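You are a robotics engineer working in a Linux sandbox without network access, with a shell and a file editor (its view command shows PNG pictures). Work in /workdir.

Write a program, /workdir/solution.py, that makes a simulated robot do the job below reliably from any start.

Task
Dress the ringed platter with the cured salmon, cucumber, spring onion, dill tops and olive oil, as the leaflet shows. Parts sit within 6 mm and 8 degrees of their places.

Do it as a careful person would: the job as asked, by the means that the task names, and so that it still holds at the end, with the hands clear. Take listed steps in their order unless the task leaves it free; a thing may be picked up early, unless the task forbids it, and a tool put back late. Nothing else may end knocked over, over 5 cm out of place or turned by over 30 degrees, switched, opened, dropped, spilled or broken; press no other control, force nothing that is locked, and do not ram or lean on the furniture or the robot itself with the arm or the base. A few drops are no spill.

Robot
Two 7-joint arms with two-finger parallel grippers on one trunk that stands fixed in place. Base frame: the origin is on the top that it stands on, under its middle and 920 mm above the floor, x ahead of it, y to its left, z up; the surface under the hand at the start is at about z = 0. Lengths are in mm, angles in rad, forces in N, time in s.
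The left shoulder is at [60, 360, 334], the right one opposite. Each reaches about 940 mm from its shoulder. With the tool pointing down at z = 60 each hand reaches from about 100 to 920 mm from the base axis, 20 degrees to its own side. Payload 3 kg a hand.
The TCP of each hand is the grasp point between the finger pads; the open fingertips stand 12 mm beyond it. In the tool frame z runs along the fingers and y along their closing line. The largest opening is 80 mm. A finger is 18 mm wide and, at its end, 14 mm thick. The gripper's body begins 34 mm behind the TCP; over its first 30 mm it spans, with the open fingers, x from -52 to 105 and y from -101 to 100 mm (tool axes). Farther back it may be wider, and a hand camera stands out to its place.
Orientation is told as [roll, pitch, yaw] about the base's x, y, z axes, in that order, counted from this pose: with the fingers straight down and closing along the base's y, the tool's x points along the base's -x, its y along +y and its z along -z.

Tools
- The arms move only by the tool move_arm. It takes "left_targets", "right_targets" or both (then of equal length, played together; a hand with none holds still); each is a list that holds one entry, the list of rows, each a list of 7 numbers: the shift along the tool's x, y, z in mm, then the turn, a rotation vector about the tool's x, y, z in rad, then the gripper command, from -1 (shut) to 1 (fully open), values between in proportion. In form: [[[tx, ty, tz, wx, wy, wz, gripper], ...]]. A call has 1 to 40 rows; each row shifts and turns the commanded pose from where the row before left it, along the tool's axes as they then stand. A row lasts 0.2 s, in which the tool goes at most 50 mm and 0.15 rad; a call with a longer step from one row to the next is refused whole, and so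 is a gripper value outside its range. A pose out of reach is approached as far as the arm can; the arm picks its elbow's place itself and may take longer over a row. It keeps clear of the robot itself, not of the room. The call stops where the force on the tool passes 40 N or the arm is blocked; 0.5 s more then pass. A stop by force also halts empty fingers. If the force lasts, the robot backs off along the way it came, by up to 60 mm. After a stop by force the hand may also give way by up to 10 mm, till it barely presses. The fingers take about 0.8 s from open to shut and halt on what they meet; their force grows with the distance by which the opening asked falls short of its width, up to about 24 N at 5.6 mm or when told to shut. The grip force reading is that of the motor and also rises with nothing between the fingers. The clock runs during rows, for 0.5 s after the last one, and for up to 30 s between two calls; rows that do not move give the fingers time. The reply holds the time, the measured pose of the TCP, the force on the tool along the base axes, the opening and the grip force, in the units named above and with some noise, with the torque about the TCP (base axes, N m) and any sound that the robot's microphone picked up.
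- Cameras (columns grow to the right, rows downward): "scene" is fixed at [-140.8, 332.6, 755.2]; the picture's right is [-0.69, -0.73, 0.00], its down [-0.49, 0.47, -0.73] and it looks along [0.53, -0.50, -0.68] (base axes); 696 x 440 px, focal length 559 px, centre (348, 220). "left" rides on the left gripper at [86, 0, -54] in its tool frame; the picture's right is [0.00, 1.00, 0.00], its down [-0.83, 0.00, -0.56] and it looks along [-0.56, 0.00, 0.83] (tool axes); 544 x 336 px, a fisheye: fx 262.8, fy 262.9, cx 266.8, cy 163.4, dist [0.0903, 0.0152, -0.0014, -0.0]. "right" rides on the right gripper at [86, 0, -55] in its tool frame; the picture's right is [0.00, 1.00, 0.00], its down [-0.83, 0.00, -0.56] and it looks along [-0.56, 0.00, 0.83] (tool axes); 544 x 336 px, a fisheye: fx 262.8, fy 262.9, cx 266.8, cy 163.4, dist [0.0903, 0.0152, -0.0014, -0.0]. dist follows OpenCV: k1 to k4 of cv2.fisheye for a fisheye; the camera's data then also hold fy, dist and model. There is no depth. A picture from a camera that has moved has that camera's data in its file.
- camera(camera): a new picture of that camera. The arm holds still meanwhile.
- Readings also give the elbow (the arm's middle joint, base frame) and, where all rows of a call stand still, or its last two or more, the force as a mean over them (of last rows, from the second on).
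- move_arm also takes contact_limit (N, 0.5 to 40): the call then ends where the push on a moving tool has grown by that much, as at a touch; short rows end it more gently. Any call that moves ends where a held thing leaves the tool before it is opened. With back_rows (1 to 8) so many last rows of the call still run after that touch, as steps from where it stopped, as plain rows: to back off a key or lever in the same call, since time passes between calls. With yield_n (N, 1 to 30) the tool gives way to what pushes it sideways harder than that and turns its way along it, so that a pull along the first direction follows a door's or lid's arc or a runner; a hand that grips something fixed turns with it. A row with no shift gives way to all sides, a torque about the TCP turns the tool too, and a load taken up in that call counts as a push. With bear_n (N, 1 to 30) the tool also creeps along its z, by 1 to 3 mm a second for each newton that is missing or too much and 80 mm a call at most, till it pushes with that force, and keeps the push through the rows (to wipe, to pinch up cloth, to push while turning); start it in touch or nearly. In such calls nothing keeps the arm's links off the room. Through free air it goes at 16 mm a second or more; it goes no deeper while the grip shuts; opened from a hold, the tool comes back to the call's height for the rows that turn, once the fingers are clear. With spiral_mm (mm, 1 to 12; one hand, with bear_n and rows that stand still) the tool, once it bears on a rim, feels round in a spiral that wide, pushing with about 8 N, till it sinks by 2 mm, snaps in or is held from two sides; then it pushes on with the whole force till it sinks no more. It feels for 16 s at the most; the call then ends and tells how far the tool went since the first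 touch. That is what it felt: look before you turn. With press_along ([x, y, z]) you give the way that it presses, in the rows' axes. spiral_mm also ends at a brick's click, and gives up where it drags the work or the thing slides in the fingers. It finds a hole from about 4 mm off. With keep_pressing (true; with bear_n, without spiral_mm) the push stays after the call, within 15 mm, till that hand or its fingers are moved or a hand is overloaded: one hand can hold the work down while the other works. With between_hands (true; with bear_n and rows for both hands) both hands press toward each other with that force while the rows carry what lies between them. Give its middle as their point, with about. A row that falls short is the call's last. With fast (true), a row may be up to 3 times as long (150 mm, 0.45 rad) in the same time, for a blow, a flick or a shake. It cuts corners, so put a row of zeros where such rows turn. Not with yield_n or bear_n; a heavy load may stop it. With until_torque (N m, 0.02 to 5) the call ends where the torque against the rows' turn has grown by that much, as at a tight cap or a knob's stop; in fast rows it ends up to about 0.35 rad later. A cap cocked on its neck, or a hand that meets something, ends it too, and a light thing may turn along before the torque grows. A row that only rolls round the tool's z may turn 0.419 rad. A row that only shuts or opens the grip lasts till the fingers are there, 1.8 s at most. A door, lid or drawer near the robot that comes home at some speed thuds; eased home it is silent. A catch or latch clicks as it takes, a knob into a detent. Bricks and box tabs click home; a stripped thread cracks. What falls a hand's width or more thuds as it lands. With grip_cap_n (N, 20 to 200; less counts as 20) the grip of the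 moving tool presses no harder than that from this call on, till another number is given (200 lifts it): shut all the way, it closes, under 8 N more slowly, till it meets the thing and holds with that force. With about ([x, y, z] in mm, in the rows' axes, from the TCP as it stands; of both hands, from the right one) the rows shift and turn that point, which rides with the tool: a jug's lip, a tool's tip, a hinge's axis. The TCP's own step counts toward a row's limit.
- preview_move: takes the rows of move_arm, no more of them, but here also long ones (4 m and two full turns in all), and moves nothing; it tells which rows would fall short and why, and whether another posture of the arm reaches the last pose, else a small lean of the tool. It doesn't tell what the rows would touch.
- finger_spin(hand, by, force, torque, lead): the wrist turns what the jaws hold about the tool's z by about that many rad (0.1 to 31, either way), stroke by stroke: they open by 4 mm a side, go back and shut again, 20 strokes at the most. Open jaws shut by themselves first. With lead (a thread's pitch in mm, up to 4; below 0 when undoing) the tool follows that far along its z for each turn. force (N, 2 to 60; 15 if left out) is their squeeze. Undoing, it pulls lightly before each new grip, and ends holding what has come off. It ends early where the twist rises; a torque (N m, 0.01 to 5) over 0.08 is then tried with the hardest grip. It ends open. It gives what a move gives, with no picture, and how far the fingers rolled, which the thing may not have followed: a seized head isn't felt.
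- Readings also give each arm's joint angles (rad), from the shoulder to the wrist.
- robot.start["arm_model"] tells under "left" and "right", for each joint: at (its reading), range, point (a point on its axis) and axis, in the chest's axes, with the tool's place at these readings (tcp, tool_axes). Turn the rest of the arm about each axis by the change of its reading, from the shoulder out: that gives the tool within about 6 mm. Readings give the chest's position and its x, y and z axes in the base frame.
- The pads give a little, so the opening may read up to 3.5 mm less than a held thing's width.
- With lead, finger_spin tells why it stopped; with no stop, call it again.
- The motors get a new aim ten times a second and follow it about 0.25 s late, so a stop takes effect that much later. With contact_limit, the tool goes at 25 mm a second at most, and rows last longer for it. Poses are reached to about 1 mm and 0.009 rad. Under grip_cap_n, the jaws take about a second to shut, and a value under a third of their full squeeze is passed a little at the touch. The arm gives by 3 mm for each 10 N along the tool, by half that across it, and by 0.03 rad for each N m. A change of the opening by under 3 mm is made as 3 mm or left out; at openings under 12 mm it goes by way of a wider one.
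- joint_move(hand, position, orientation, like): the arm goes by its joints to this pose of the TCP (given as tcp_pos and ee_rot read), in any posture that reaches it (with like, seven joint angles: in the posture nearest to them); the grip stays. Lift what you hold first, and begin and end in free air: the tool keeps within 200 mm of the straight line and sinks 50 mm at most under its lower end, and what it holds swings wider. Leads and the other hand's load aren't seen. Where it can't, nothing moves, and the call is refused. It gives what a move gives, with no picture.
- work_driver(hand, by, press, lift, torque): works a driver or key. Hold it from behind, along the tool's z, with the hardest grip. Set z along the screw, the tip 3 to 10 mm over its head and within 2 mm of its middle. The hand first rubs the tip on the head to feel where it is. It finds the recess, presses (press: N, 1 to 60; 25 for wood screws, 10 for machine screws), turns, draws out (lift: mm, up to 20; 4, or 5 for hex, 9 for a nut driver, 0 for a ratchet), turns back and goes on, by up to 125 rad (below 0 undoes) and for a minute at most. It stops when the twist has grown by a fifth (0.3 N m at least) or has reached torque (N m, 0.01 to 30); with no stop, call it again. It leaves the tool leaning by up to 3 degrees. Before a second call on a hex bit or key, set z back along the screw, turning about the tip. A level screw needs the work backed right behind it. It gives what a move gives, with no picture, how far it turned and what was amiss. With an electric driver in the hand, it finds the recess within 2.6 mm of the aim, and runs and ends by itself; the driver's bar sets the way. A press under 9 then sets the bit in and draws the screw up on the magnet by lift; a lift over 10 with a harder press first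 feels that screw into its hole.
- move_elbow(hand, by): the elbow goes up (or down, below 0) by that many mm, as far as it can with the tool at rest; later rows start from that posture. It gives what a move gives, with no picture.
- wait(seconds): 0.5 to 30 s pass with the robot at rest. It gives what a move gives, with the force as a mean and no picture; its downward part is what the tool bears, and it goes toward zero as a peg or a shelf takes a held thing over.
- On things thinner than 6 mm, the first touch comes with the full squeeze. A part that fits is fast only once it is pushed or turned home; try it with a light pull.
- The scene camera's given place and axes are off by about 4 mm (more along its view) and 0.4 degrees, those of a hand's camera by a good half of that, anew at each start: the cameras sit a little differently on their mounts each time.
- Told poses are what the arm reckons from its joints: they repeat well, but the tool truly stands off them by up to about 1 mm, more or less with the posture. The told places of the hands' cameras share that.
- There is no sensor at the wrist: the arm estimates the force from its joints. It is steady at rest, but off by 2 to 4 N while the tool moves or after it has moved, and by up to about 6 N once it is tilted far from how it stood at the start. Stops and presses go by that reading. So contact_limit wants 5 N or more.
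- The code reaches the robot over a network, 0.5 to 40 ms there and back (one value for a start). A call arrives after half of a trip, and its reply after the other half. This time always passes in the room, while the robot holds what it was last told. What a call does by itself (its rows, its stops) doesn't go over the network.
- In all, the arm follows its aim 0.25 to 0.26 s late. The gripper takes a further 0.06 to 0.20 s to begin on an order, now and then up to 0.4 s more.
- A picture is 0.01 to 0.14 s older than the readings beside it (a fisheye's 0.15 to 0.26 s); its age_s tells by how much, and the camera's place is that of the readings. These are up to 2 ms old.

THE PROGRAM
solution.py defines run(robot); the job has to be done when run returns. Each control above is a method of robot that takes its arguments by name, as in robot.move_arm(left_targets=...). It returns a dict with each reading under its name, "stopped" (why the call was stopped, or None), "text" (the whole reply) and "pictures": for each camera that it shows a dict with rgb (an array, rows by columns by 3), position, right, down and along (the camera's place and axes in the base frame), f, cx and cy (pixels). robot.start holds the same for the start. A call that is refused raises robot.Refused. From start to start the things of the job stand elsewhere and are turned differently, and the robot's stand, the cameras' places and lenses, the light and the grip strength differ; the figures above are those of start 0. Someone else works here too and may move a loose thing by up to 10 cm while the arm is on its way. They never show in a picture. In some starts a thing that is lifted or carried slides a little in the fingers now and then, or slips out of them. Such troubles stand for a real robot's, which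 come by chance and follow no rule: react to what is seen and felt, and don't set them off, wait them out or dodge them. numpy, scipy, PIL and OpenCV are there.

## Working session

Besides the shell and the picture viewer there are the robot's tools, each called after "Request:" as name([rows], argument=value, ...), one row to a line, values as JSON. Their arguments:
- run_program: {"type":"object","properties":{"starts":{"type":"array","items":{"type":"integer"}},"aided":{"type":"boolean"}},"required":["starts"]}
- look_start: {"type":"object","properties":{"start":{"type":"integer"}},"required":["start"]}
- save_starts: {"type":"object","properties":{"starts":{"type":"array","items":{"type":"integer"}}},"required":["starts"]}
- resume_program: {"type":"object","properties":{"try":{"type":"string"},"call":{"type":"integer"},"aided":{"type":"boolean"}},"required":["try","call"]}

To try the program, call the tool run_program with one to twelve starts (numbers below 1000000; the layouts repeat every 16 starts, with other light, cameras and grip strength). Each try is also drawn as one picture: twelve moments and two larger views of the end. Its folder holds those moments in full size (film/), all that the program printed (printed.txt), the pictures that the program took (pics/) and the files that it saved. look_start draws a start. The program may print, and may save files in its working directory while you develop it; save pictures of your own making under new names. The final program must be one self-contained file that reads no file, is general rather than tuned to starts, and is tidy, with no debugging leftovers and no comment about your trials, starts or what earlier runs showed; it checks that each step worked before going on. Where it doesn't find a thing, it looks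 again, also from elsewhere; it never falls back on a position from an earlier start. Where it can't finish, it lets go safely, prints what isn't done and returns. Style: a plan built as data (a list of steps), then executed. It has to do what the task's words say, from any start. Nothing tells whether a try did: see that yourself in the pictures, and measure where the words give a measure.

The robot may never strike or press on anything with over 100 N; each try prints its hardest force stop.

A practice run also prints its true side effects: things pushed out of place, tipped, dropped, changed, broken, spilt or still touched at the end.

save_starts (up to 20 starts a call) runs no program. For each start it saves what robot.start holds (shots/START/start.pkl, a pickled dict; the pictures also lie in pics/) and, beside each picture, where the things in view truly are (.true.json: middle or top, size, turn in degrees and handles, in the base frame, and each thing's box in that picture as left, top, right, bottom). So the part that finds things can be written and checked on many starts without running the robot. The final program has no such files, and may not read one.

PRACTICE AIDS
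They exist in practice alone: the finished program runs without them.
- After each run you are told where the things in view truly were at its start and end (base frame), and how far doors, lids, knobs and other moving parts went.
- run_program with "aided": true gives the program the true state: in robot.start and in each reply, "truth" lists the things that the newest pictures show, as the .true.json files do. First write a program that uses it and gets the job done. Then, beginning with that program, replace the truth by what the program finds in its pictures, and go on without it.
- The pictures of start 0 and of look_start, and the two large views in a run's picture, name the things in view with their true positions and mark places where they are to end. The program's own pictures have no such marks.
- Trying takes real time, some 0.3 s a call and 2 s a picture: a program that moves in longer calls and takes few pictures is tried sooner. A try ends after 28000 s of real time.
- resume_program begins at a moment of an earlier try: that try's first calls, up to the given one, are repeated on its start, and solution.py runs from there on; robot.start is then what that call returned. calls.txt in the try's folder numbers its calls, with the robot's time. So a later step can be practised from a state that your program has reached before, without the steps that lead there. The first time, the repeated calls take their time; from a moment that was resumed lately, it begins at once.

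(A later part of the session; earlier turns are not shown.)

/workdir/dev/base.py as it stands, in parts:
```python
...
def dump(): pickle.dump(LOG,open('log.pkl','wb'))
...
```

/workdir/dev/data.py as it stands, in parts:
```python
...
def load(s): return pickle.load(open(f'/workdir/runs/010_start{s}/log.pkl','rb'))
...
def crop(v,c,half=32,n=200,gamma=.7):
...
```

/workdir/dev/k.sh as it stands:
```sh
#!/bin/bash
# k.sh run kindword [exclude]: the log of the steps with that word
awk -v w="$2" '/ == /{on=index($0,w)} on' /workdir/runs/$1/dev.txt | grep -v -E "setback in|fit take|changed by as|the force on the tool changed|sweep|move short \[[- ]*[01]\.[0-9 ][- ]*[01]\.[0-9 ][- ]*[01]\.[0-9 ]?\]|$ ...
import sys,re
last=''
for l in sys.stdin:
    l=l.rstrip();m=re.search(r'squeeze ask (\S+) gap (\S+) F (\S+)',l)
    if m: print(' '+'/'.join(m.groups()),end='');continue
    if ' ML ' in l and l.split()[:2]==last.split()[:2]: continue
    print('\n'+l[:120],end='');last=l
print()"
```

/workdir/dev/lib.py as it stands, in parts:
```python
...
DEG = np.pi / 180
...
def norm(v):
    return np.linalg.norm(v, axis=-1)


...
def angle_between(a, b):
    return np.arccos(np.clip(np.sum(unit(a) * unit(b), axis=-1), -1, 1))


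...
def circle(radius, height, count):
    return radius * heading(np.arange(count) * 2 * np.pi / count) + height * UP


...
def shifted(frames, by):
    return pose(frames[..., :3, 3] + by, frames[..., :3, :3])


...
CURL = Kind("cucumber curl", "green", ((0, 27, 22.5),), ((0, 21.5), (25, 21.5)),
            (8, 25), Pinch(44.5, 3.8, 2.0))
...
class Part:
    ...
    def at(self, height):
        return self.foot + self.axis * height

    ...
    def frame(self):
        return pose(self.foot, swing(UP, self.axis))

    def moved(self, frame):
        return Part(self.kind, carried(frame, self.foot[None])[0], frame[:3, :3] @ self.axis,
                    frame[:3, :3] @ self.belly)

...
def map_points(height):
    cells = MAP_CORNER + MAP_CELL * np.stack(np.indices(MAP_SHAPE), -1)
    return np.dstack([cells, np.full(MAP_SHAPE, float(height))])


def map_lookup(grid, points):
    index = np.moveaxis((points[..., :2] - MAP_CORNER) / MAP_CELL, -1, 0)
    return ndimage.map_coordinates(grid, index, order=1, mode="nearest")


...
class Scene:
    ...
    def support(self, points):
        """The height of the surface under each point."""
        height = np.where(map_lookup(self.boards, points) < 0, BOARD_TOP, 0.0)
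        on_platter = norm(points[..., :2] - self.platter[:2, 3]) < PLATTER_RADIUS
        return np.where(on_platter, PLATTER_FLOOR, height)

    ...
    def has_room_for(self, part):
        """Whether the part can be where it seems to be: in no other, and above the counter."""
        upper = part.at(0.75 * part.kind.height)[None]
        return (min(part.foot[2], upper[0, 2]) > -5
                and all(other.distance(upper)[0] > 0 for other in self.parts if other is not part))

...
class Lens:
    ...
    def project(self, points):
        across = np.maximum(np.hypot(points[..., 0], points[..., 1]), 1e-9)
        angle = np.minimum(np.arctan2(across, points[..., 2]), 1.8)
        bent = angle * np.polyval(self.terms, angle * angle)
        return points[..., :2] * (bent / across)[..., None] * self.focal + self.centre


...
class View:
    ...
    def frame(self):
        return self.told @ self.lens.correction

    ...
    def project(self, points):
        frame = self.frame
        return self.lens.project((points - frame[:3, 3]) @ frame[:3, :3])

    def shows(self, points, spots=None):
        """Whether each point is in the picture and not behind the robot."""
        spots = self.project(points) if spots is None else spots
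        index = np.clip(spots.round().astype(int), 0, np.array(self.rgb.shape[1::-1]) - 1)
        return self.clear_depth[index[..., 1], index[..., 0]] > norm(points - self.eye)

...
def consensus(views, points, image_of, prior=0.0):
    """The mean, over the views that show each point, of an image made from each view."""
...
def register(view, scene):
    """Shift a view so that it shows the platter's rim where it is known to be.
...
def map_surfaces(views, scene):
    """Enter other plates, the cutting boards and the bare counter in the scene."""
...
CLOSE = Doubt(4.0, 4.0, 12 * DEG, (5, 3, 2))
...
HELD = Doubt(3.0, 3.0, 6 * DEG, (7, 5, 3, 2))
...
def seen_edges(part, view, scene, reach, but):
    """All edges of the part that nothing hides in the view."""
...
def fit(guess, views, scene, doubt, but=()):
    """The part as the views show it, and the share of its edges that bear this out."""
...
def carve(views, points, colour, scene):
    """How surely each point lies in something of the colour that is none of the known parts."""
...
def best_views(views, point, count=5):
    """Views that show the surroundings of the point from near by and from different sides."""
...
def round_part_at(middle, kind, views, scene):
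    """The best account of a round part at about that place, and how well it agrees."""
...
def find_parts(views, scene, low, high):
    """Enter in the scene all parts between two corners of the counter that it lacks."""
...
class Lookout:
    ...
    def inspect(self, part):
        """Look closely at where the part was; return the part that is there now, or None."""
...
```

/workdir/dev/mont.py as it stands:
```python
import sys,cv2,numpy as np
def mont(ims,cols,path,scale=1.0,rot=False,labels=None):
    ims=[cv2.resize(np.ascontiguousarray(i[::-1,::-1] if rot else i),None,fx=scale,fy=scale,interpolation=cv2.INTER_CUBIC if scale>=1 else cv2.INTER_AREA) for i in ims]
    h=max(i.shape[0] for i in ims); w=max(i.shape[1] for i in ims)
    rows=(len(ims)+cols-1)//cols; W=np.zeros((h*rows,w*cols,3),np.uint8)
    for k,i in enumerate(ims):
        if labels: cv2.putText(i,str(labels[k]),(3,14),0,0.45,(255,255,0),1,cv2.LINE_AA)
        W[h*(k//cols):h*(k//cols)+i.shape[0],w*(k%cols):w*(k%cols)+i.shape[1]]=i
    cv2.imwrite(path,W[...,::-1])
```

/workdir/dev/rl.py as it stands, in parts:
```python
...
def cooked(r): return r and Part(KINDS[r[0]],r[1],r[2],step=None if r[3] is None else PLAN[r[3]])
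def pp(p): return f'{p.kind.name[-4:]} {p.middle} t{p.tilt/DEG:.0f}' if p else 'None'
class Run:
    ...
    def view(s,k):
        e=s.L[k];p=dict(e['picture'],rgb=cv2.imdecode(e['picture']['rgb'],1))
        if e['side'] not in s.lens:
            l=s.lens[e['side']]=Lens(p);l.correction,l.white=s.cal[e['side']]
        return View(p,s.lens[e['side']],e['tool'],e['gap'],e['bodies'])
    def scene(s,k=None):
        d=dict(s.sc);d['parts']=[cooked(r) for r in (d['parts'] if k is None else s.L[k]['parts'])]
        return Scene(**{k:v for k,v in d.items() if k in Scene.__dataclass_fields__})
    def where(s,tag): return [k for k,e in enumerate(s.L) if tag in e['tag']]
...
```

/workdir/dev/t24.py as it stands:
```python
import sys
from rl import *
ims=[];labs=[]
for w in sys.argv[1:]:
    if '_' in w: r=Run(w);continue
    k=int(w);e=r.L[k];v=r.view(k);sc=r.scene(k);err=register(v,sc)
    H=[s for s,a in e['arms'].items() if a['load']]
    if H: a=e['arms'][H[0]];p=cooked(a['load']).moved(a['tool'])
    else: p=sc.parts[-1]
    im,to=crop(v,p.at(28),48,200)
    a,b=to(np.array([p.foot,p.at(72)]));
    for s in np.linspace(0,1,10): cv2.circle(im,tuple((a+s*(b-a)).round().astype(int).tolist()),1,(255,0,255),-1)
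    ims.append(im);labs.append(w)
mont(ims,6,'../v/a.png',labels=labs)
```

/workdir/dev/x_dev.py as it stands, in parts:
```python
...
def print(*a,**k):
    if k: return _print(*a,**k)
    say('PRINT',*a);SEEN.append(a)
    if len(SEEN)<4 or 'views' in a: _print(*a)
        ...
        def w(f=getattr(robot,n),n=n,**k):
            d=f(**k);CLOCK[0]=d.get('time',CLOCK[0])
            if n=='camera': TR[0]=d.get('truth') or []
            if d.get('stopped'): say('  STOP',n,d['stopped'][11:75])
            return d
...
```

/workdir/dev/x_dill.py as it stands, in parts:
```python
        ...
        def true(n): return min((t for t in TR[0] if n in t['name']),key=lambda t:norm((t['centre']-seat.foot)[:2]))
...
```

```bash
cd /workdir/dev; export OMP_NUM_THREADS=1; grep sweep ../runs/036_start81/dev.txt | sed -E 's/ +/ /g' | cut -c1-420 | head -3;  ./k.sh 036_start81 "cup on ring 5" | head -12; cat > t39.py <<'E'
from rl import *
r=Run('036_start81');c=np.array([190,149,21.]);K=r.where('sweep')[:10]+list(range(4));sc=r.scene(K[9]+1);ims=[];labs=[]
V=[r.view(k) for k in K]
for k,v in zip(K,V):
    s=v.shows(c+circle(20,0,8)).mean()
    if angle_between(c-v.eye,v.frame[:3,2])<1.1: ims.append(crop(v,c,70,200)[0]);labs.append(f'{k} {s:.1f}')
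mont(ims,6,'../v/a.png',labels=labs)
P=c+np.stack(np.mgrid[-14:15:4,-14:15:4,-8:9:4],-1);print(carve(V,P,'green',sc).mean(),sc.support(c[None]),map_lookup(sc.boards,c[None]))
p,a=round_part_at(c,CURL,best_views(V,c),sc);print(pp(p),a,sc.has_room_for(p),len(best_views(V,c)))
E
PYTHONPATH=.:$PYTHONPATH python3 t39.py
```

```text
 93 v22 sweep 16 [' cup [190. 150.1 21. ] t0', ' cup [420.5 41.9 13. ] t0', ' cup [175.5 -94. 13. ] t0', 'curl [273. 160. 21.5] t0', 'curl [337.5 95.1 13.5] t0', 'curl [ 379.1 -280.2 21.5] t0', 'roll [ 247.4 -436.8 15. ] t0', 'roll [ 204.1 -199.8 15. ] t0', 'roll [ 243.3 -321.9 23. ] t0', 'dish [ 446.7 -309.2 13.5] t0', 'rush [494.9 10.7 37. ] t0', 'rush [496. 75.2 37. ] t0', 'rush [495.1 139.1 37. ] t0', ' top [394.
 351 v65 sweep 16 ['curl [273. 160. 21.5] t0', 'curl [337.5 95.1 13.5] t0', 'curl [ 379.1 -280.2 21.5] t0', 'roll [ 247.4 -436.8 15. ] t0', 'roll [ 204.1 -199.8 15. ] t0', 'roll [ 243.3 -321.9 23. ] t0', 'rush [494.9 10.7 37. ] t0', 'rush [496. 75.2 37. ] t0', 'rush [495.1 139.1 37. ] t0', ' top [394.2 139.6 11.5] t77', ' top [546.9 189.2 11.8] t77', ' top [ 511.9 -203.8 9.7] t79', 'curl [185.1 151.1 6.2] t85']
 448 v84 sweep 18 ['roll [ 247.4 -436.8 15. ] t0', 'roll [ 204.1 -199.8 15. ] t0', 'roll [ 243.3 -321.9 23. ] t0', 'rush [494.9 10.7 37. ] t0', 'rush [496. 75.2 37. ] t0', 'rush [495.1 139.1 37. ] t0', ' top [394.2 139.6 11.5] t77', ' top [546.9 189.2 11.8] t77', ' top [ 511.9 -203.8 9.7] t79', 'curl [185.1 151.1 6.2] t85', 'curl [272.9 159.7 21.5] t0', 'rush [192.9 125.8 24.9] t46', 'curl [337.3 94.9 13.5] t0', 'cur

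v52 == the cucumber cup on ring 5
v55 inspect curl [185.1 151.1 6.2] t85 | err [-87.9 -7.9 -15.8] T0
v68 inspect curl [272.9 159.7 21.5] t0 | err [-0.1 0.7 -0.5] T0
v71 inspect curl [337.3 94.9 13.5] t0 | err [0.3 0.9 -0.5] T0
v74 inspect curl [378.7 -280.3 21.5] t0 | err [0.7 0.7 -0.5] T0
v74 P ring 5: no cucumber cup is to be seen
v74 == the cucumber cup on ring 5
v84 P ring 5: no cucumber cup is to be seen
v84 == the cucumber cup on ring 5
v94 P ring 5: no cucumber cup is to be seen
v94 == the cucumber cup on ring 5
0.0 [8.] [-9.]
 cup [190. 149.  21.] t0 0.0 False 5
```

View /workdir/v/a.png

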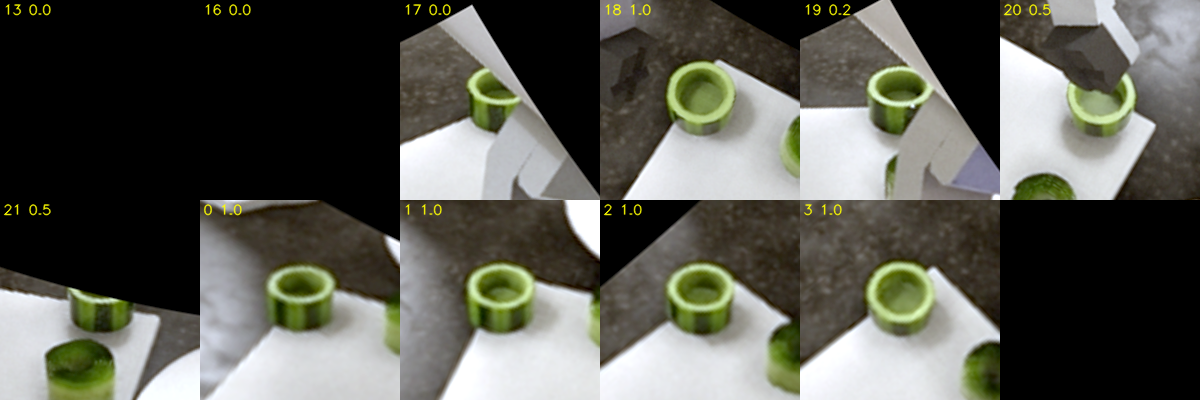

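```bash
cd /workdir/dev; export OMP_NUM_THREADS=1; cat > t39.py <<'E'
from rl import *
import lib
r=Run('036_start81');c=np.array([190,149,21.]);K=[52,53,54];sc=r.scene(52);ims=[];labs=[]
V=[r.view(k) for k in K];p0=min(sc.parts,key=lambda p:norm(p.middle-c));sc.parts.remove(p0)
for k,v in zip(K,V):
    ims.append(crop(v,c,70,250)[0]);labs.append(f'{k} {v.shows(c+circle(20,0,8)).mean():.1f}');print(v.eye-c)
mont(ims,6,'../v/a.png',labels=labs)
f0=lib.fit
def f(g,*a,**k):
    r=f0(g,*a,**k);print('  ',pp(g),'->',pp(r[0]),'%.2f'%r[1],len(a[0]));return r
lib.fit=f
find_parts(V,sc,c[:2]-125,c[:2]+125);f(p0,V,sc,CLOSE)
E
PYTHONPATH=.:$PYTHONPATH python3 t39.py
```

```text
[ 71.5  61.7 144.2]
[-17.  -87.6 144.9]
[ 87.7 -28.4 144.7]
   curl [189.  152.   21.5] t0 -> curl [190.8 150.   24.7] t2 0.61 3
    cup [189.  152.   21.5] t0 ->  cup [190.2 150.   21.7] t0 0.88 3
   curl [161. 148.   2.] t0 -> curl [161. 148.   2.] t0 0.00 3
    cup [161. 148.   2.] t0 ->  cup [189.7 154.2   7.1] t12 0.46 3
    cup [190.2 150.   21.7] t0 ->  cup [190.2 150.   21.6] t0 0.88 3
    cup [190.2 150.   21. ] t0 ->  cup [189.9 150.   21. ] t0 0.86 3
    cup [190.  150.1  21. ] t0 ->  cup [190.  150.1  21. ] t0 0.00 3
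```

View /workdir/v/a.png

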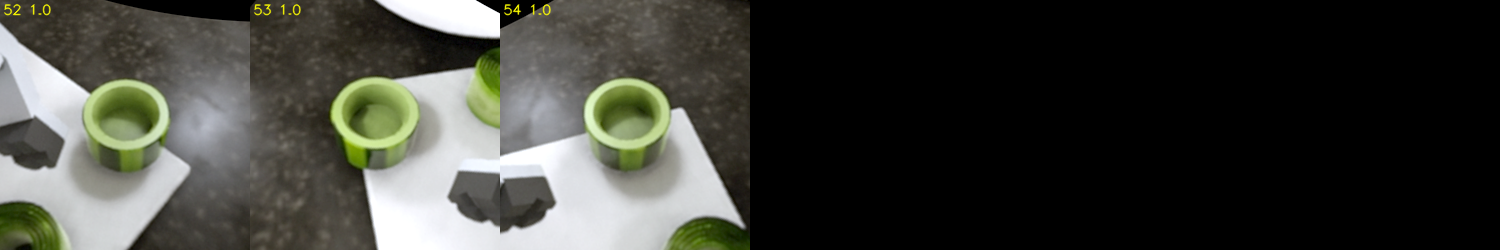

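```bash
cd /workdir/dev; export OMP_NUM_THREADS=1; sed -i 's/^f0=lib.fit/map_surfaces([r.view(k) for k in r.where("sweep")[:10]+[0,1,2,3]],sc);c=p0.middle;print(map_lookup(sc.boards,c+circle(10,0,4)))\nf0=lib.fit/' t39.py; PYTHONPATH=.:$PYTHONPATH python3 t39.py; sed -n 150,175p src/50_counter.py; ./k.sh 036_start82 "dill top on ring 5" | head -20;  ./k.sh 036_start93 "dill top on ring 5" | head -70
```

```text
[ 71.5  61.7 144.2]
[-17.  -87.6 144.9]
[ 87.7 -28.4 144.7]
[-19.  -9.   1.  -9.]
   curl [189.  149.1  21.5] t0 -> curl [190.8 150.   24.7] t2 0.61 3
    cup [189.  149.1  21.5] t0 ->  cup [190.2 150.   21.6] t0 0.88 3
   curl [161.  145.1   2. ] t0 -> curl [189.3 147.4   5.8] t16 0.37 3
    cup [161.  145.1   2. ] t0 ->  cup [176.  148.1   1.4] t62 0.10 3
   curl [161.  145.1   2. ] t90 -> curl [183.3 147.6   4.7] t84 0.64 3
   curl [161.  145.1   2. ] t90 -> curl [177.9 142.7   0.7] t91 0.15 3
   curl [161.  145.1   2. ] t90 -> curl [177.  150.7   2.5] t80 0.11 3
   curl [161.  145.1   2. ] t90 -> curl [172.8 149.9   1.3] t83 0.12 3
    cup [190.2 150.   21.6] t0 ->  cup [190.2 150.   21.7] t0 0.88 3
    cup [190.2 150.   21. ] t0 ->  cup [189.9 150.   21. ] t0 0.87 3
   curl [183.3 147.6   4.7] t84 -> curl [185.1 151.1   6.2] t85 0.54 3
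    cup [190.  150.1  21. ] t0 ->  cup [190.2 150.   21.7] t0 0.88 3
def map_surfaces(views, scene):
    """Enter other plates, the cutting boards and the bare counter in the scene."""
    scene.plates = [(middle[:2], radius, PLATE_TOP) for middle, radius in find_discs(views)
                    if norm(middle - scene.platter[:3, 3]) > PLATTER_RADIUS]
    cells = map_points(BOARD_TOP)
    free = (scene.leaflet_distance(cells) > 12) & (scene.column_distance(cells) > 45)
    for middle, radius, _ in scene.discs():
        free &= norm(cells[..., :2] - middle) > radius + 8
    dark = coloured(views, cells, "dark")
    grey = consensus(views, cells, lambda view: np.maximum(view.mask("dark"), view.mask("grey")))
    scene.boards = np.full(MAP_SHAPE, 200.0)
    for colour in ("white", "blue"):
        evidence = np.where(free, coloured(views, cells, colour) - grey - 0.05, -1.0)
        seeds = ndimage.uniform_filter(evidence, 25) * scene.in_work_area(cells)
        while seeds.max() > 0.35:
            seed = np.unravel_index(seeds.argmax(), MAP_SHAPE)
            frame, sides = best_rectangle(evidence, cells[seed])
            off = rectangle_distance(carried(inverse(frame), cells), sides)
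            seeds[off < 40] = 0
            if grey[off < -5].mean() < 0.2 and dark[np.abs(off - 10) < 5].mean() > 0.45:
                scene.boards = np.minimum(scene.boards, off)
    scene.bare = MAP_CELL * ndimage.distance_transform_edt((dark > 0.3) & (scene.boards > 0))

v238 == the dill top on ring 5
v241 inspect top [622.1 188.4 9.9] t77 | err [1.1 -0.6 3.9] T78
v241 plan left StopoverFalse cost 7.0 lean -8 axis 65 h 59 off 2 w 34.8 32.7/32.8/0.0 31.8/31.7/0.1 30.7/30.8/0.1 29.8/29.7/0.1 28.7/28.6/0.1 27.6/27.7/0.0 26.7/27.2/0.9 26.5/26.8/1.3 26.1/26.6/2.4 25.9/26.6/2.5 25.7/26.6/2.6 25.5/26.5/2.0 25.3/25.9/2.6 25.1/26.3/3.5
v242 release left side -180 gap 25.9 stem y -0.4 belly 41 spin []
v245 GONE top [510. 363.1 19.3] t77 inspect
v245 inspect None None
v255 P ring 5: no dill top is to be seen
v255 == the dill top on ring 5
v265 P ring 5: no dill top is to be seen
v265 == the dill top on ring 5
v275 P ring 5: no dill top is to be seen
v275 == the dill top on ring 5
v288 GONE rush [498.1 362.5 11.9] t154 inspect
v288 inspect None None
v288 P ring 5: no dill top is to be seen
v288 == the dill top on ring 5
v298 P ring 5: no dill top is to be seen
v298 == the dill top on ring 5
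v308 P ring 5: no dill top is to be seen

v221 == the dill top on ring 5
v224 inspect top [609.3 192.6 8.2] t78 | err [-2.7 -0.4 2.2] T78
v224 plan left Seat cost 3.4 lean 30 axis -48 h 61 off 4 w 32.8 31.5/31.7/0.2 30.7/31.0/1.4 30.3/30.4/1.7 29.7/30.4/2.5 29.5/30.0/2.9 29.3/30.0/2.8 29.1/30.0/3.2
v227 ML [-0.4 -0.2 -0.7] 3 deg a0.76 top [320.3 -181.1 109.2] t3 | err [0.3 -3.1 0.2] T2
v229 ML [-0.1 0.5 0.4] 1 deg a0.44 top [319.5 -180.3 92.2] t1 | err [-0.5 -2.3 1.2] T1
v229 P ring 5: it has shifted in the fingers
v229 == the dill top on ring 5
v231 ML [-2.9 3.1 0.5] 4 deg a0.61 top [319.4 -176.1 110.4] t4 | err [-16.6 16.9 -0.6] T30
v233 ML [-0.6 -0.8 -0.1] 1 deg a0.08 top [318.8 -181.1 91.4] t1 | err [-18.2 16.9 -1.6] T33
v233 P ring 5: it has shifted in the fingers
v233 == the dill top on ring 5
v233 P ring 5: no clear way for the left arm
v233 release left side 150 gap 30.0 stem y -1.8 belly 174 spin []
v233 == the dill top on ring 5
v236 GONE top [519.1 317.9 17.8] t78 inspect
v236 inspect None None
v246 P ring 5: no dill top is to be seen
v246 == the dill top on ring 5
v259 GONE rush [537.5 294.7 51. ] t174 inspect
v259 inspect None None
v259 P ring 5: no dill top is to be seen
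v259 == the dill top on ring 5
v269 P ring 5: no dill top is to be seen
v269 == the dill top on ring 5
v282 inspect top [521.6 313.7 19.7] t78 | err [0.6 0.7 1.7] T78
v282 plan left Seat cost 2.3 lean 36 axis -42 h 58 off 2 w 32.8 31.5/32.3/1.0 31.3/31.0/0.6 30.3/30.7/2.0 30.0/30.4/3.0 29.7/30.4/3.0 29.5/30.0/3.6
v285 ML [0.4 -0.9 -0.3] 3 deg a0.81 top [319.8 -182. 108.7] t3 | err [-0.2 -3. 1.7] T3
v287 ML [-0.1 0.1 1.5] 1 deg a0.62 top [319.5 -179.5 94.4] t1 | err [-0.5 -2.5 3.4] T1
v289 ML [0.6 0.1 0. ] 1 deg a0.54 top [319.5 -180.1 78.2] t1 | err [-0.5 -2.1 3.2] T2
v289 P ring 5: it has missed the hole
v289 == the dill top on ring 5
v291 ML [-1.9 2.6 0.2] 7 deg a0.57 top [320.4 -176. 110.4] t7 | err [-11.6 15. -0.6] T22
v293 ML [-2.2 -1. 0.1] 1 deg a0.07 top [317.2 -182.4 92.2] t1 | err [-12.8 13.6 -1.8] T27
v293 P ring 5: it has shifted in the fingers
v293 == the dill top on ring 5
v295 ML [0. 0. 0.] 0 deg a0.00 top [321.7 -176.9 108.3] t0 | err [-33.3 23.1 -24.7] T87
v297 ML [0.1 0. -0. ] 1 deg a0.53 top [319.2 -181.4 91.7] t1 | err [-32.8 22.6 -25.3] T87
v299 ML [0. 0. 0.] 0 deg a0.00 top [319. -182.9 78.9] t0 | err [-32. 23.1 -25.1] T88
v299 lowered s T0
v299 lowered s T0
v299 before s T0
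v299 release left side -39 gap 30.0 stem y 3.0 belly 177 spin []
v301 GONE top [315.4 -182. 54.8] t3 measure_seated
v304 GONE top [315.4 -182. 54.8] t3 measure_seated
v304 MS [0.3 1.8 -0. ] 0 deg a0.54 roll [319.6 -180.7 33.6] t0 | err [-0.4 -0.7 0.6] T0
v304 after s T0
v304 P ring 5: it does not sit in its place
v307 PRINT Not done: the dill top on ring 5
v307 PRINT 307 views 2549 s
```

```bash
cd /workdir/dev; export OMP_NUM_THREADS=1; PYTHONPATH=.:$PYTHONPATH python3 t24.py 036_start93 225 226 227 228 229 230 231 232 287 288 289 290 036_start82 242 243 244 036_start93 233 234 235
```

```text
(no output)
```

View /workdir/v/a.png

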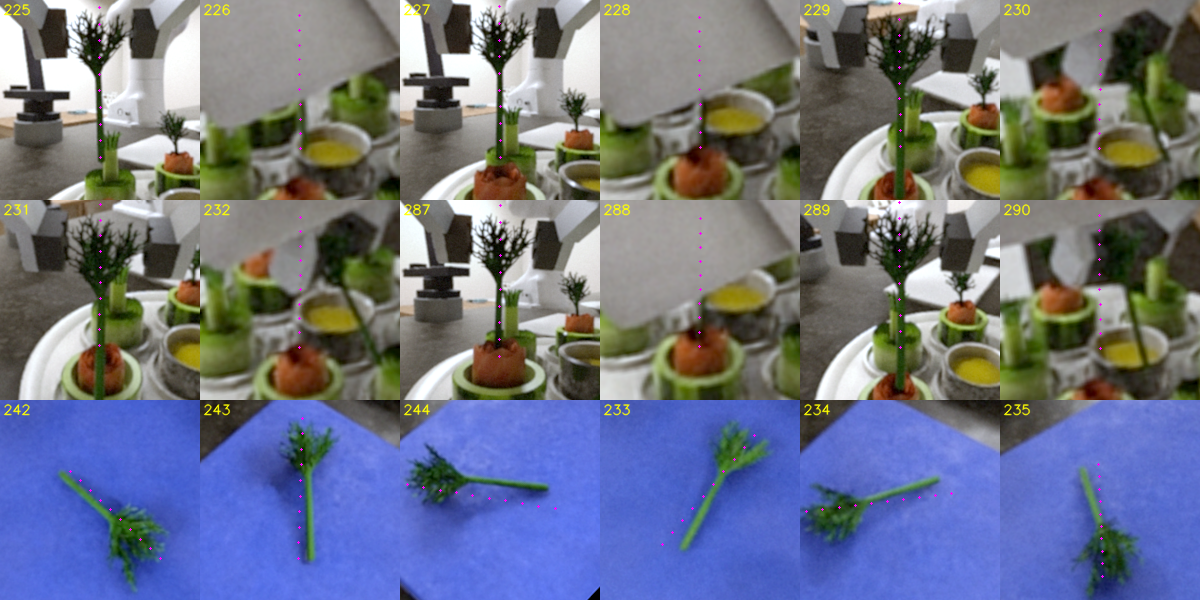

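```bash
cd /workdir/dev; export OMP_NUM_THREADS=1; cat > t40.py <<'E'
"cache all held-part views of recent batches"
from rl import *
import os
D=[]
for d in sorted(glob.glob('/workdir/runs/03[46]_*/log.pkl')):
    name=d.split('/')[-2];r=Run(name);k=0
    while k<len(r.L)-1:
        e=r.L[k];a=e['arms'][e['side']]
        if e['tag'][-1]=='platter_views' and e['tag'][-2] in('insert','line_up') and a['load']:
            two=r.L[k+1]['side']!=e['side'] and r.L[k+1]['tag']==e['tag']
            D.append((name,k,two,e['tag'][-2][0],a['load'][0][-4:]))
        k+=1
pickle.dump(D,open('/tmp/heldidx.pkl','wb'))
import collections;print(collections.Counter((d[4],d[2]) for d in D))
R=collections.defaultdict(list);last=None
for name,k,two,tag,kind in D:
    if kind not in(' top','rush') or not two: continue
    if name!=last: r=Run(name);last=name
    e=r.L[k];a=e['arms'][e['side']];sc=r.scene(k);V=[r.view(k),r.view(k+1)];err=[register(v,sc) for v in V]
    g=cooked(a['load']).moved(shifted(a['tool'],np.zeros(3) if err[0] is None else err[0]))
    if g.foot[2]>(62 if kind==' top' else 50) or tag=='i': continue
    h,ag=fit(g,V,sc,HELD);P=g.at(np.arange(0,38,2.)[:,None])
    R[kind].append((ag,V[1].shows(P).mean(),len(seen_edges(h,V[1],sc,2,()).points),angle_between((V[0].eye-g.foot)*[1,1,0],(V[1].eye-g.foot)*[1,1,0])/DEG,norm(V[1].eye-g.foot)))
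np.set_printoptions(precision=2)
for k,v in R.items(): print(k,len(v));print(np.percentile(v,[0,3,10,25,50,75,90,100],axis=0).T)
r=Run('036_start82')
for k in (242,243,244):
    v=r.view(k);t=[t for t in r.L[k]['truth'] if 'dill' in t['name']][0];s=v.project(np.array(t['centre'],float)).round().astype(int)
    sm=cv2.GaussianBlur(v.rgb.astype(np.float32),(0,0),.8)*100/v.lens.white;w=sm[s[1]-12:s[1]+12,s[0]-12:s[0]+12].reshape(-1,3);o=np.argsort(w[:,2]/w[:,1]);print(w[o[[5,40,80,120,200,400]]].round().astype(int).tolist())
print([t for t in r.L[242]['truth'] if 'board' in t['name']])
E
PYTHONPATH=.:$PYTHONPATH python3 t40.py
```

```text
Counter({(' top', True): 211, ('rush', True): 200, ('curl', True): 133, ('roll', True): 133, (' cup', True): 130, ('dish', True): 46})
rush 68
[[  0.75   0.78   0.81   0.83   0.87   0.9    0.92   0.95]
 [  0.42   0.42   0.47   0.51   0.63   0.79   0.84   0.89]
 [ 30.    32.    32.    34.    41.    46.    48.    50.  ]
 [ 59.86  72.39  85.89  90.87 109.42 123.35 138.49 152.  ]
 [233.63 241.92 267.75 287.02 297.81 300.59 309.72 360.82]]
 top 77
[[  0.07   0.33   0.66   0.81   0.87   0.9    0.93   0.95]
 [  0.26   0.43   0.63   0.89   1.     1.     1.     1.  ]
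 [  6.    12.8   23.    25.    48.    65.    67.    67.  ]
 [ 39.39  42.83  54.55  97.67 111.09 130.48 136.49 158.32]
 [233.79 238.9  240.5  247.07 269.94 315.58 378.48 421.56]]
[[9, 29, 3], [12, 35, 10], [23, 53, 22], [18, 41, 27], [16, 35, 51], [17, 27, 85]]
[[19, 43, 10], [8, 20, 9], [15, 35, 24], [26, 48, 54], [9, 20, 46], [25, 35, 93]]
[[6, 19, 3], [6, 16, 6], [12, 30, 18], [12, 28, 25], [31, 46, 79], [32, 42, 100]]
[]
```

```bash
cd /workdir/dev; export OMP_NUM_THREADS=1; python3 - <<'E'
import json,glob,collections
for n in range(16):
    S=set()
    for f in glob.glob(f'/workdir/shots/{n}/pics/*.true.json'):
        d=json.load(open(f));d=d if isinstance(d,list) else d.get('things',d)
        for t in d:
            if not any(w in t['name'] for w in('cucumber','salmon r','dill','onion','oil','leaflet','ringed','rack')): S.add((t['name'],tuple(t.get('centre') or t.get('top')),tuple(t['size'])))
    print(n,sorted(S))
E
cat > t41.py <<'E'
from rl import *
ims=[];labs=[]
for n in range(16):
    p=pickle.load(open(f'/workdir/shots/{n}/start.pkl','rb'))['pictures']['scene']['rgb'];ims.append(cv2.resize(p,(348,220)));labs.append(str(n))
import os
ims=[];labs=[]
for d in sorted(glob.glob('/workdir/runs/036_*/log.pkl')):
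    r=Run(d.split('/')[-2]);V=[r.view(k) for k in r.where('sweep')[:10]];P=map_points(4);sc=r.scene(22)
    im=np.dstack([consensus(V,P,lambda v:v.rgb[...,c].astype(np.float32)) for c in range(3)]).astype(np.uint8)
    im[np.abs(sc.boards)<2]=(255,0,255);im[np.abs(np.abs(P[...,1]-sc.platter[1,3]-40)-400)<2]=(255,255,0)
    ims.append(cv2.resize(np.ascontiguousarray(im[::-1,::-1]),(396,225)));labs.append(d[-10:-8])
mont(ims,3,'../v/a.png',labels=labs)
E
PYTHONPATH=.:$PYTHONPATH python3 t41.py
```

```text
0 []
1 []
2 []
3 []
4 []
5 []
6 []
7 []
8 []
9 []
10 []
11 []
12 []
13 []
14 []
15 []
```

View /workdir/v/a.png

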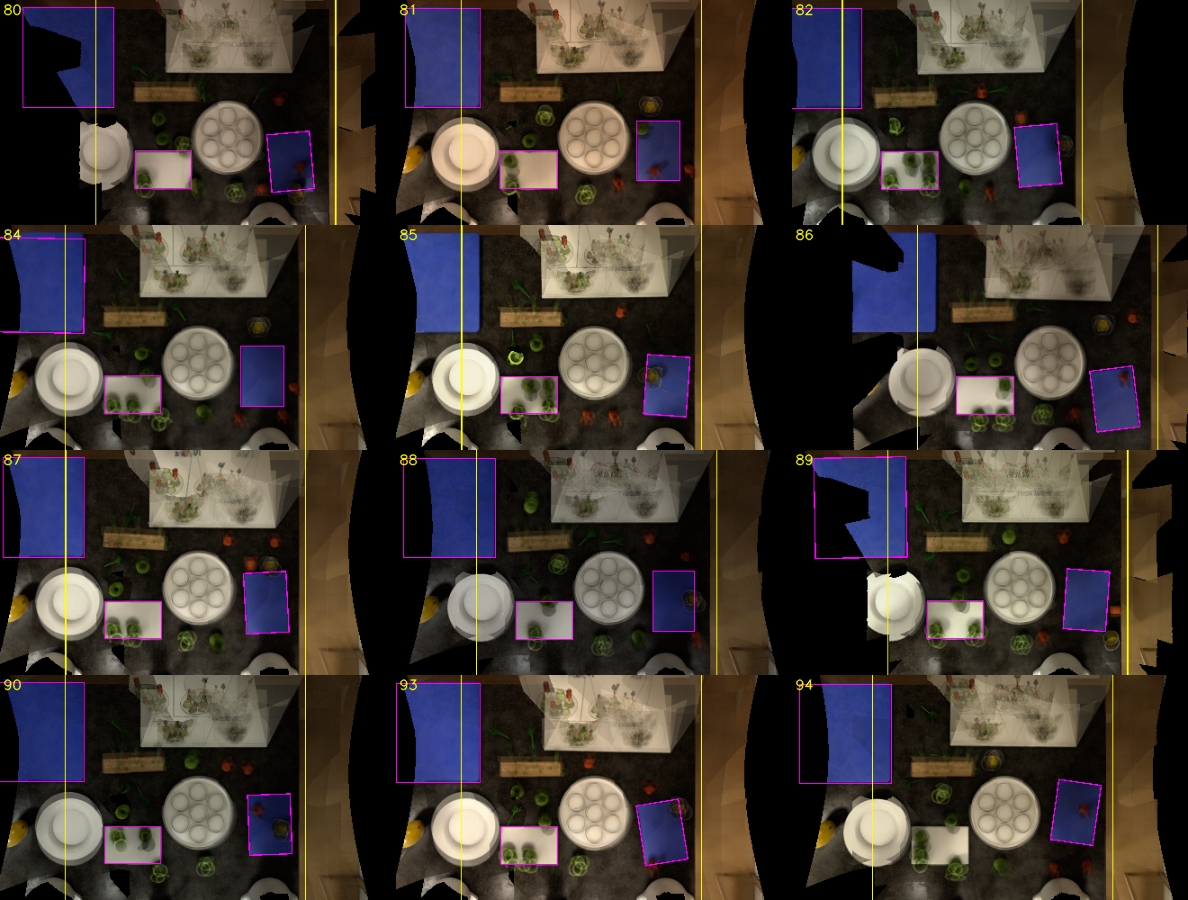

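```bash
cd /workdir/dev; export OMP_NUM_THREADS=1; cat > t42.py <<'E'
from rl import *
import inspect,sys
src=inspect.getsource(map_surfaces).replace("            if grey[off","            print(' ',colour,sides.round(),'%.2f %.2f %.2f'%(ndimage.uniform_filter(evidence, 25)[seed],grey[off < -5].mean(),dark[np.abs(off - 10) < 5].mean()),end='')\n            if grey[off").replace("        while seeds","        print(' |%.2f'%seeds.max(),end='')\n        while seeds")
exec(src)
for d in sorted(glob.glob('/workdir/runs/03[46]_*/log.pkl')):
    r=Run(d.split('/')[-2]);print(d[-10:-8],end='');map_surfaces([r.view(k) for k in r.where('sweep')[:10]+[0,1,2,3]],r.scene(22));print()
E
PYTHONPATH=.:$PYTHONPATH python3 t42.py | sed 's/\. / /g; s/\.\]/]/g'; ./k.sh 036_start94 "dill" "ML|lowered|before|after" | cut -c1-150 | head -30;  ./k.sh 036_start87 "salmon roll on ring 3" | cut -c1-150; ./k.sh 036_start87 "dill top on ring 5" "lowered" | cut -c1-150
```

```text
65 |0.95  white [126 188] 0.95 0.02 0.68 |0.95  blue [202 144] 0.95 0.02 0.94  blue [320 304] 0.95 0.00 0.65
66 |0.82  white [126 190] 0.82 0.05 0.77 |0.95  blue [204 144] 0.95 0.01 0.88  blue [336 304] 0.95 0.00 0.64
67 |0.89  white [124 188] 0.89 0.04 0.70 |0.95  blue [304 304] 0.95 0.00 0.68  blue [202 142] 0.95 0.09 0.93
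68 |0.91  white [124 188] 0.91 0.07 0.62 |0.95  blue [202 142] 0.95 0.00 0.96  blue [324 304] 0.95 0.00 0.81
69 |0.87  white [122 188] 0.87 0.07 0.74 |0.95  blue [200 142] 0.95 0.04 0.92  blue [300 306] 0.95 0.00 0.67
73 |0.94  white [126 188] 0.94 0.02 0.58 |0.95  blue [202 142] 0.95 0.00 0.96  blue [332 304] 0.95 0.00 0.49
75 |0.88  white [124 190] 0.88 0.01 0.71 |0.95  blue [200 144] 0.95 0.00 0.99  blue [332 304] 0.95 0.00 0.53
76 |0.95  white [124 190] 0.95 0.03 0.68 |0.95  blue [200 142] 0.95 0.06 0.94  blue [320 304] 0.95 0.00 0.72
77 |0.93  white [126 190] 0.93 0.05 0.65 |0.95  blue [200 142] 0.95 0.05 0.90  blue [308 304] 0.95 0.00 0.67
79 |0.90  white [124 188] 0.90 0.05 0.69 |0.95  blue [200 142] 0.95 0.02 0.98  blue [320 304] 0.95 0.00 0.71
80 |0.95  white [124 188] 0.95 0.02 0.60 |0.95  blue [192 142] 0.95 0.08 0.88  blue [332 304] 0.95 0.00 0.63
81 |0.95  white [124 188] 0.95 0.02 0.66 |0.95  blue [200 142] 0.95 0.02 0.93  blue [324 304] 0.95 0.00 0.67
82 |0.80  white [124 190] 0.80 0.05 0.79 |0.95  blue [202 142] 0.95 0.01 0.89  blue [302 306] 0.95 0.00 0.69
84 |0.92  white [126 188] 0.92 0.05 0.62 |0.95  blue [202 144] 0.95 0.00 0.96  blue [314 302] 0.95 0.00 0.65
85 |0.86  white [124 188] 0.86 0.04 0.73 |0.95  blue [198 142] 0.95 0.03 0.93  blue [320 302] 0.95 0.00 0.53
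86 |0.95  white [126 192] 0.95 0.01 0.54  white [294  86] 0.36 0.13 0.42 |0.95  blue [204 146] 0.95 0.01 0.90  blue [320 304] 0.95 0.00 0.46
87 |0.95  white [124 190] 0.95 0.05 0.73 |0.95  blue [200 144] 0.95 0.01 0.90  blue [316 302] 0.95 0.00 0.67
88 |0.95  white [126 188] 0.95 0.03 0.72 |0.95  blue [200 140] 0.95 0.04 0.91  blue [332 306] 0.95 0.00 0.57
89 |0.94  white [126 188] 0.94 0.01 0.58 |0.95  blue [200 142] 0.95 0.00 0.96  blue [334 306] 0.95 0.00 0.49
90 |0.87  white [124 188] 0.87 0.02 0.77 |0.95  blue [324 302] 0.95 0.00 0.83  blue [200 140] 0.95 0.11 0.96
93 |0.93  white [126 190] 0.93 0.05 0.63 |0.95  blue [200 142] 0.95 0.04 0.88  blue [310 304] 0.95 0.00 0.67
94 |0.95  white [124 146] 0.95 0.02 0.45 |0.95  blue [202 142] 0.95 0.02 0.98  blue [330 306] 0.95 0.00 0.49

v171 == the dill top on ring 1
v174 inspect top [537.7 42. 8.6] t77 | err [0.7 -0. 2.6] T78
v174 P ring 1: no hand can take the dill top where it is
v174 == the dill top on ring 1
v177 inspect top [452.9 134.7 8.7] t78 | err [-1.1 -0.3 2.7] T78
v177 plan left Seat cost 3.2 lean 24 axis -54 h 61 off 4 w 32.8 31.5/31.6/0.0 30.6/30.9/0.7 30.2/30.4/2.6 29.7/30.2/3.0 29.5/30.0/3.5
v180 ML [1.3 -0.4 -0.7] 2 deg a0.87 top [423.3 -169.3 108.6] t2 | err [4.3 -1.3 0.6] T2
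v182 ML [-0.1 0. -0. ] 1 deg a0.87 top [421.3 -169.7 92.6] t1 | err [3.3 -0.7 0.6] T1
v184 ML [-0.7 0.4 0. ] 1 deg a0.79 top [422.3 -169.1 77.9] t1 | err [3.3 -1.1 0.9] T2
v184 release left side -9 gap 30.1 stem y 0.1 belly 180 spin -150
v186 == the dill top on ring 3
v189 inspect top [681.1 83.6 10. ] t77 | err [1.1 -0.4 4. ] T78
v189 plan left StopoverFalse cost 6.7 lean -16 axis -91 h 58 off 2 w 34.8 32.0/32.3/1.4 31.6/31.9/2.2 31.2/31.7/2.9 31.0/31.6/3.4
v190 release left side -180 gap 31.6 stem y 0.0 belly 155 spin []
v193 inspect top [582.8 264.4 20.8] t77 | err [1.8 0.4 2.8] T78
v193 plan left Seat cost 3.3 lean 41 axis -36 h 58 off 2 w 32.8 31.5/31.7/1.0 31.0/31.0/1.7 30.3/30.4/2.7 29.7/30.0/3.9
v196 ML [-0.4 0.7 -1.6] 3 deg a0.69 top [317.2 -109.3 107.8] t3 | err [1.2 0.7 -0.2] T3
v198 ML [-0.5 -0.1 -0.4] 1 deg a0.71 top [317.2 -110.6 92.9] t1 | err [0.2 0.4 -0.1] T1
v200 ML [-1.3 0.1 0.1] 1 deg a0.64 top [316.2 -110.2 79.8] t1 | err [-0.8 -0.2 -0.2] T2
v200 release left side -1 gap 29.9 stem y 0.5 belly -179 spin -149
v202 == the dill top on ring 5
v205 inspect top [537.6 41.5 8.9] t78 | err [0.6 -0.5 2.9] T78
v205 P ring 5: no hand can take the dill top where it is
v205 == the dill top on ring 5
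v208 inspect top [537.7 41.5 8.9] t78 | err [0.7 -0.5 2.9] T78
v208 plan right StopoverFalse cost 8.9 lean 13 axis 90 h 28 off 9 w 4.0 3.4/3.4/1.4
v209 release right side -150 gap 3.4 stem y 0.1 belly 22 spin []
v212 inspect top [482.8 -294.2 9.3] t78 | err [-0.2 -1.2 3.3] T78
v212 plan right StopoverFalse cost 5.6 lean 0 axis 77 h 58 off 2 w 34.8 32.8/32.8/0.1 31.8/31.8/0.0 30.8/30.8/0.1 29.8/29.9/0.2 28.9/29.3/1.5 28.6/29.

v127 == the salmon roll on ring 3
v132 inspect roll [425.6 -298. 13.2] t90 | err [0.6 0. -0.8] T90
v132 plan right StopoverTrue cost 10.8 lean 36 axis -54 h 23 off 4 w 27.5
v133 STOP move_arm row 1 (right hand): the held thing left the tool; the commanded 26.7/26.8/1.7
v133 STOP joint_move ght hand): the held thing left the tool; the commanded pose is n
v133 P ring 3: the right arm stopped (right hand): the held thing left the tool; the commanded pose is now the measured 
v133 == the salmon roll on ring 3
v133 P ring 3: the right hand cannot set its part down as it holds it
v133 == the salmon roll on ring 3
v133 P ring 3: the right hand cannot set its part down as it holds it
v133 == the salmon roll on ring 3
v136 inspect roll [362.3 -321.4 23. ] t0 | err [0.3 -1.4 -0. ] T0
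v136 plan left Seat cost 2.5 lean 0 axis -0 h 31 off 0 w 27.5 26.7/26.8/1.6
v137 STOP move_arm row 1 (left hand): the held thing left the tool; the commanded p
v139 ML [0.8 0.2 0.6] 0 deg a0.78 roll [316.9 -63. 89. ] t0 | err [0.9 -1. 1. ] T0
v141 ML [0.3 0.3 1. ] 0 deg a0.79 roll [317.2 -62.7 59. ] t0 | err [0.2 -0.7 1. ] T0
v143 MS [-0.3 0.6 0. ] 0 deg a0.57 roll [319.1 -60.6 33. ] t0 | err [0.1 0.4 0. ] T0

v217 == the dill top on ring 5
v220 inspect top [598.6 101. 9. ] t79 | err [0.6 -2. 3. ] T78
v220 plan left Seat cost 4.1 lean 25 axis -54 h 61 off 4 w 32.8 31.5/31.6/0.0 30.6/31.0/1.5 30.3/30.4/2.6 29.7/30.4/2.6 29.5/30.0/3.2
v223 ML [-0.5 0.2 -0.4] 3 deg a0.86 top [319.2 -181.7 111. ] t2 | err [0.2 -4.7 1. ] T2
v225 ML [0.9 -0.8 2.1] 5 deg a0.72 top [316.1 -177.7 93.2] t5 | err [-1.9 -3.7 2.2] T1
v227 ML [-0.4 0.6 -1. ] 0 deg a0.60 top [318. -177.1 91.1] t1 | err [-3. -3.1 1.1] T4
v227 P ring 5: it has shifted in the fingers
v227 == the dill top on ring 5
v229 ML [-0.7 0.2 -0. ] 1 deg a0.70 top [319.2 -179. 109.1] t1 | err [-16.8 5. -0.9] T17
v231 ML [0.8 -0.3 -1.3] 2 deg a0.55 top [320.8 -179.4 92.2] t2 | err [-15.2 5.6 -1.8] T18
v231 P ring 5: it has shifted in the fingers
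v231 == the dill top on ring 5
v231 P ring 5: the left hand cannot set its part down as it holds it
v231 release left side 150 gap 30.0 stem y 0.7 belly -180 spin []
v231 == the dill top on ring 5
v234 inspect top [508.4 317.2 19.5] t79 | err [1.4 0.2 1.5] T78
v234 plan left Seat cost 2.4 lean 37 axis -42 h 58 off 4 w 32.8 31.5/32.2/1.1 31.3/31.2/0.4 30.5/30.8/1.7 30.1/30.4/2.1 29.7/30.0/3.1
v237 ML [0.3 1. -0.6] 5 deg a0.82 top [319.1 -181.5 108.7] t5 | err [0.1 -4.5 0.7] T4
v239 ML [1.4 -0.4 -0.6] 2 deg a0.78 top [320.4 -179.8 91.5] t2 | err [1.4 -4.8 -0.5] T4
v241 ML [-0.8 -0.2 0. ] 1 deg a0.89 top [317.4 -179.4 78.5] t1 | err [0.4 -4.4 0.5] T2
v241 before d T3
v241 release left side -13 gap 29.8 stem y 1.8 belly -177 spin -147
v243 after d T3
v246 PRINT 246 views 2202 s
```

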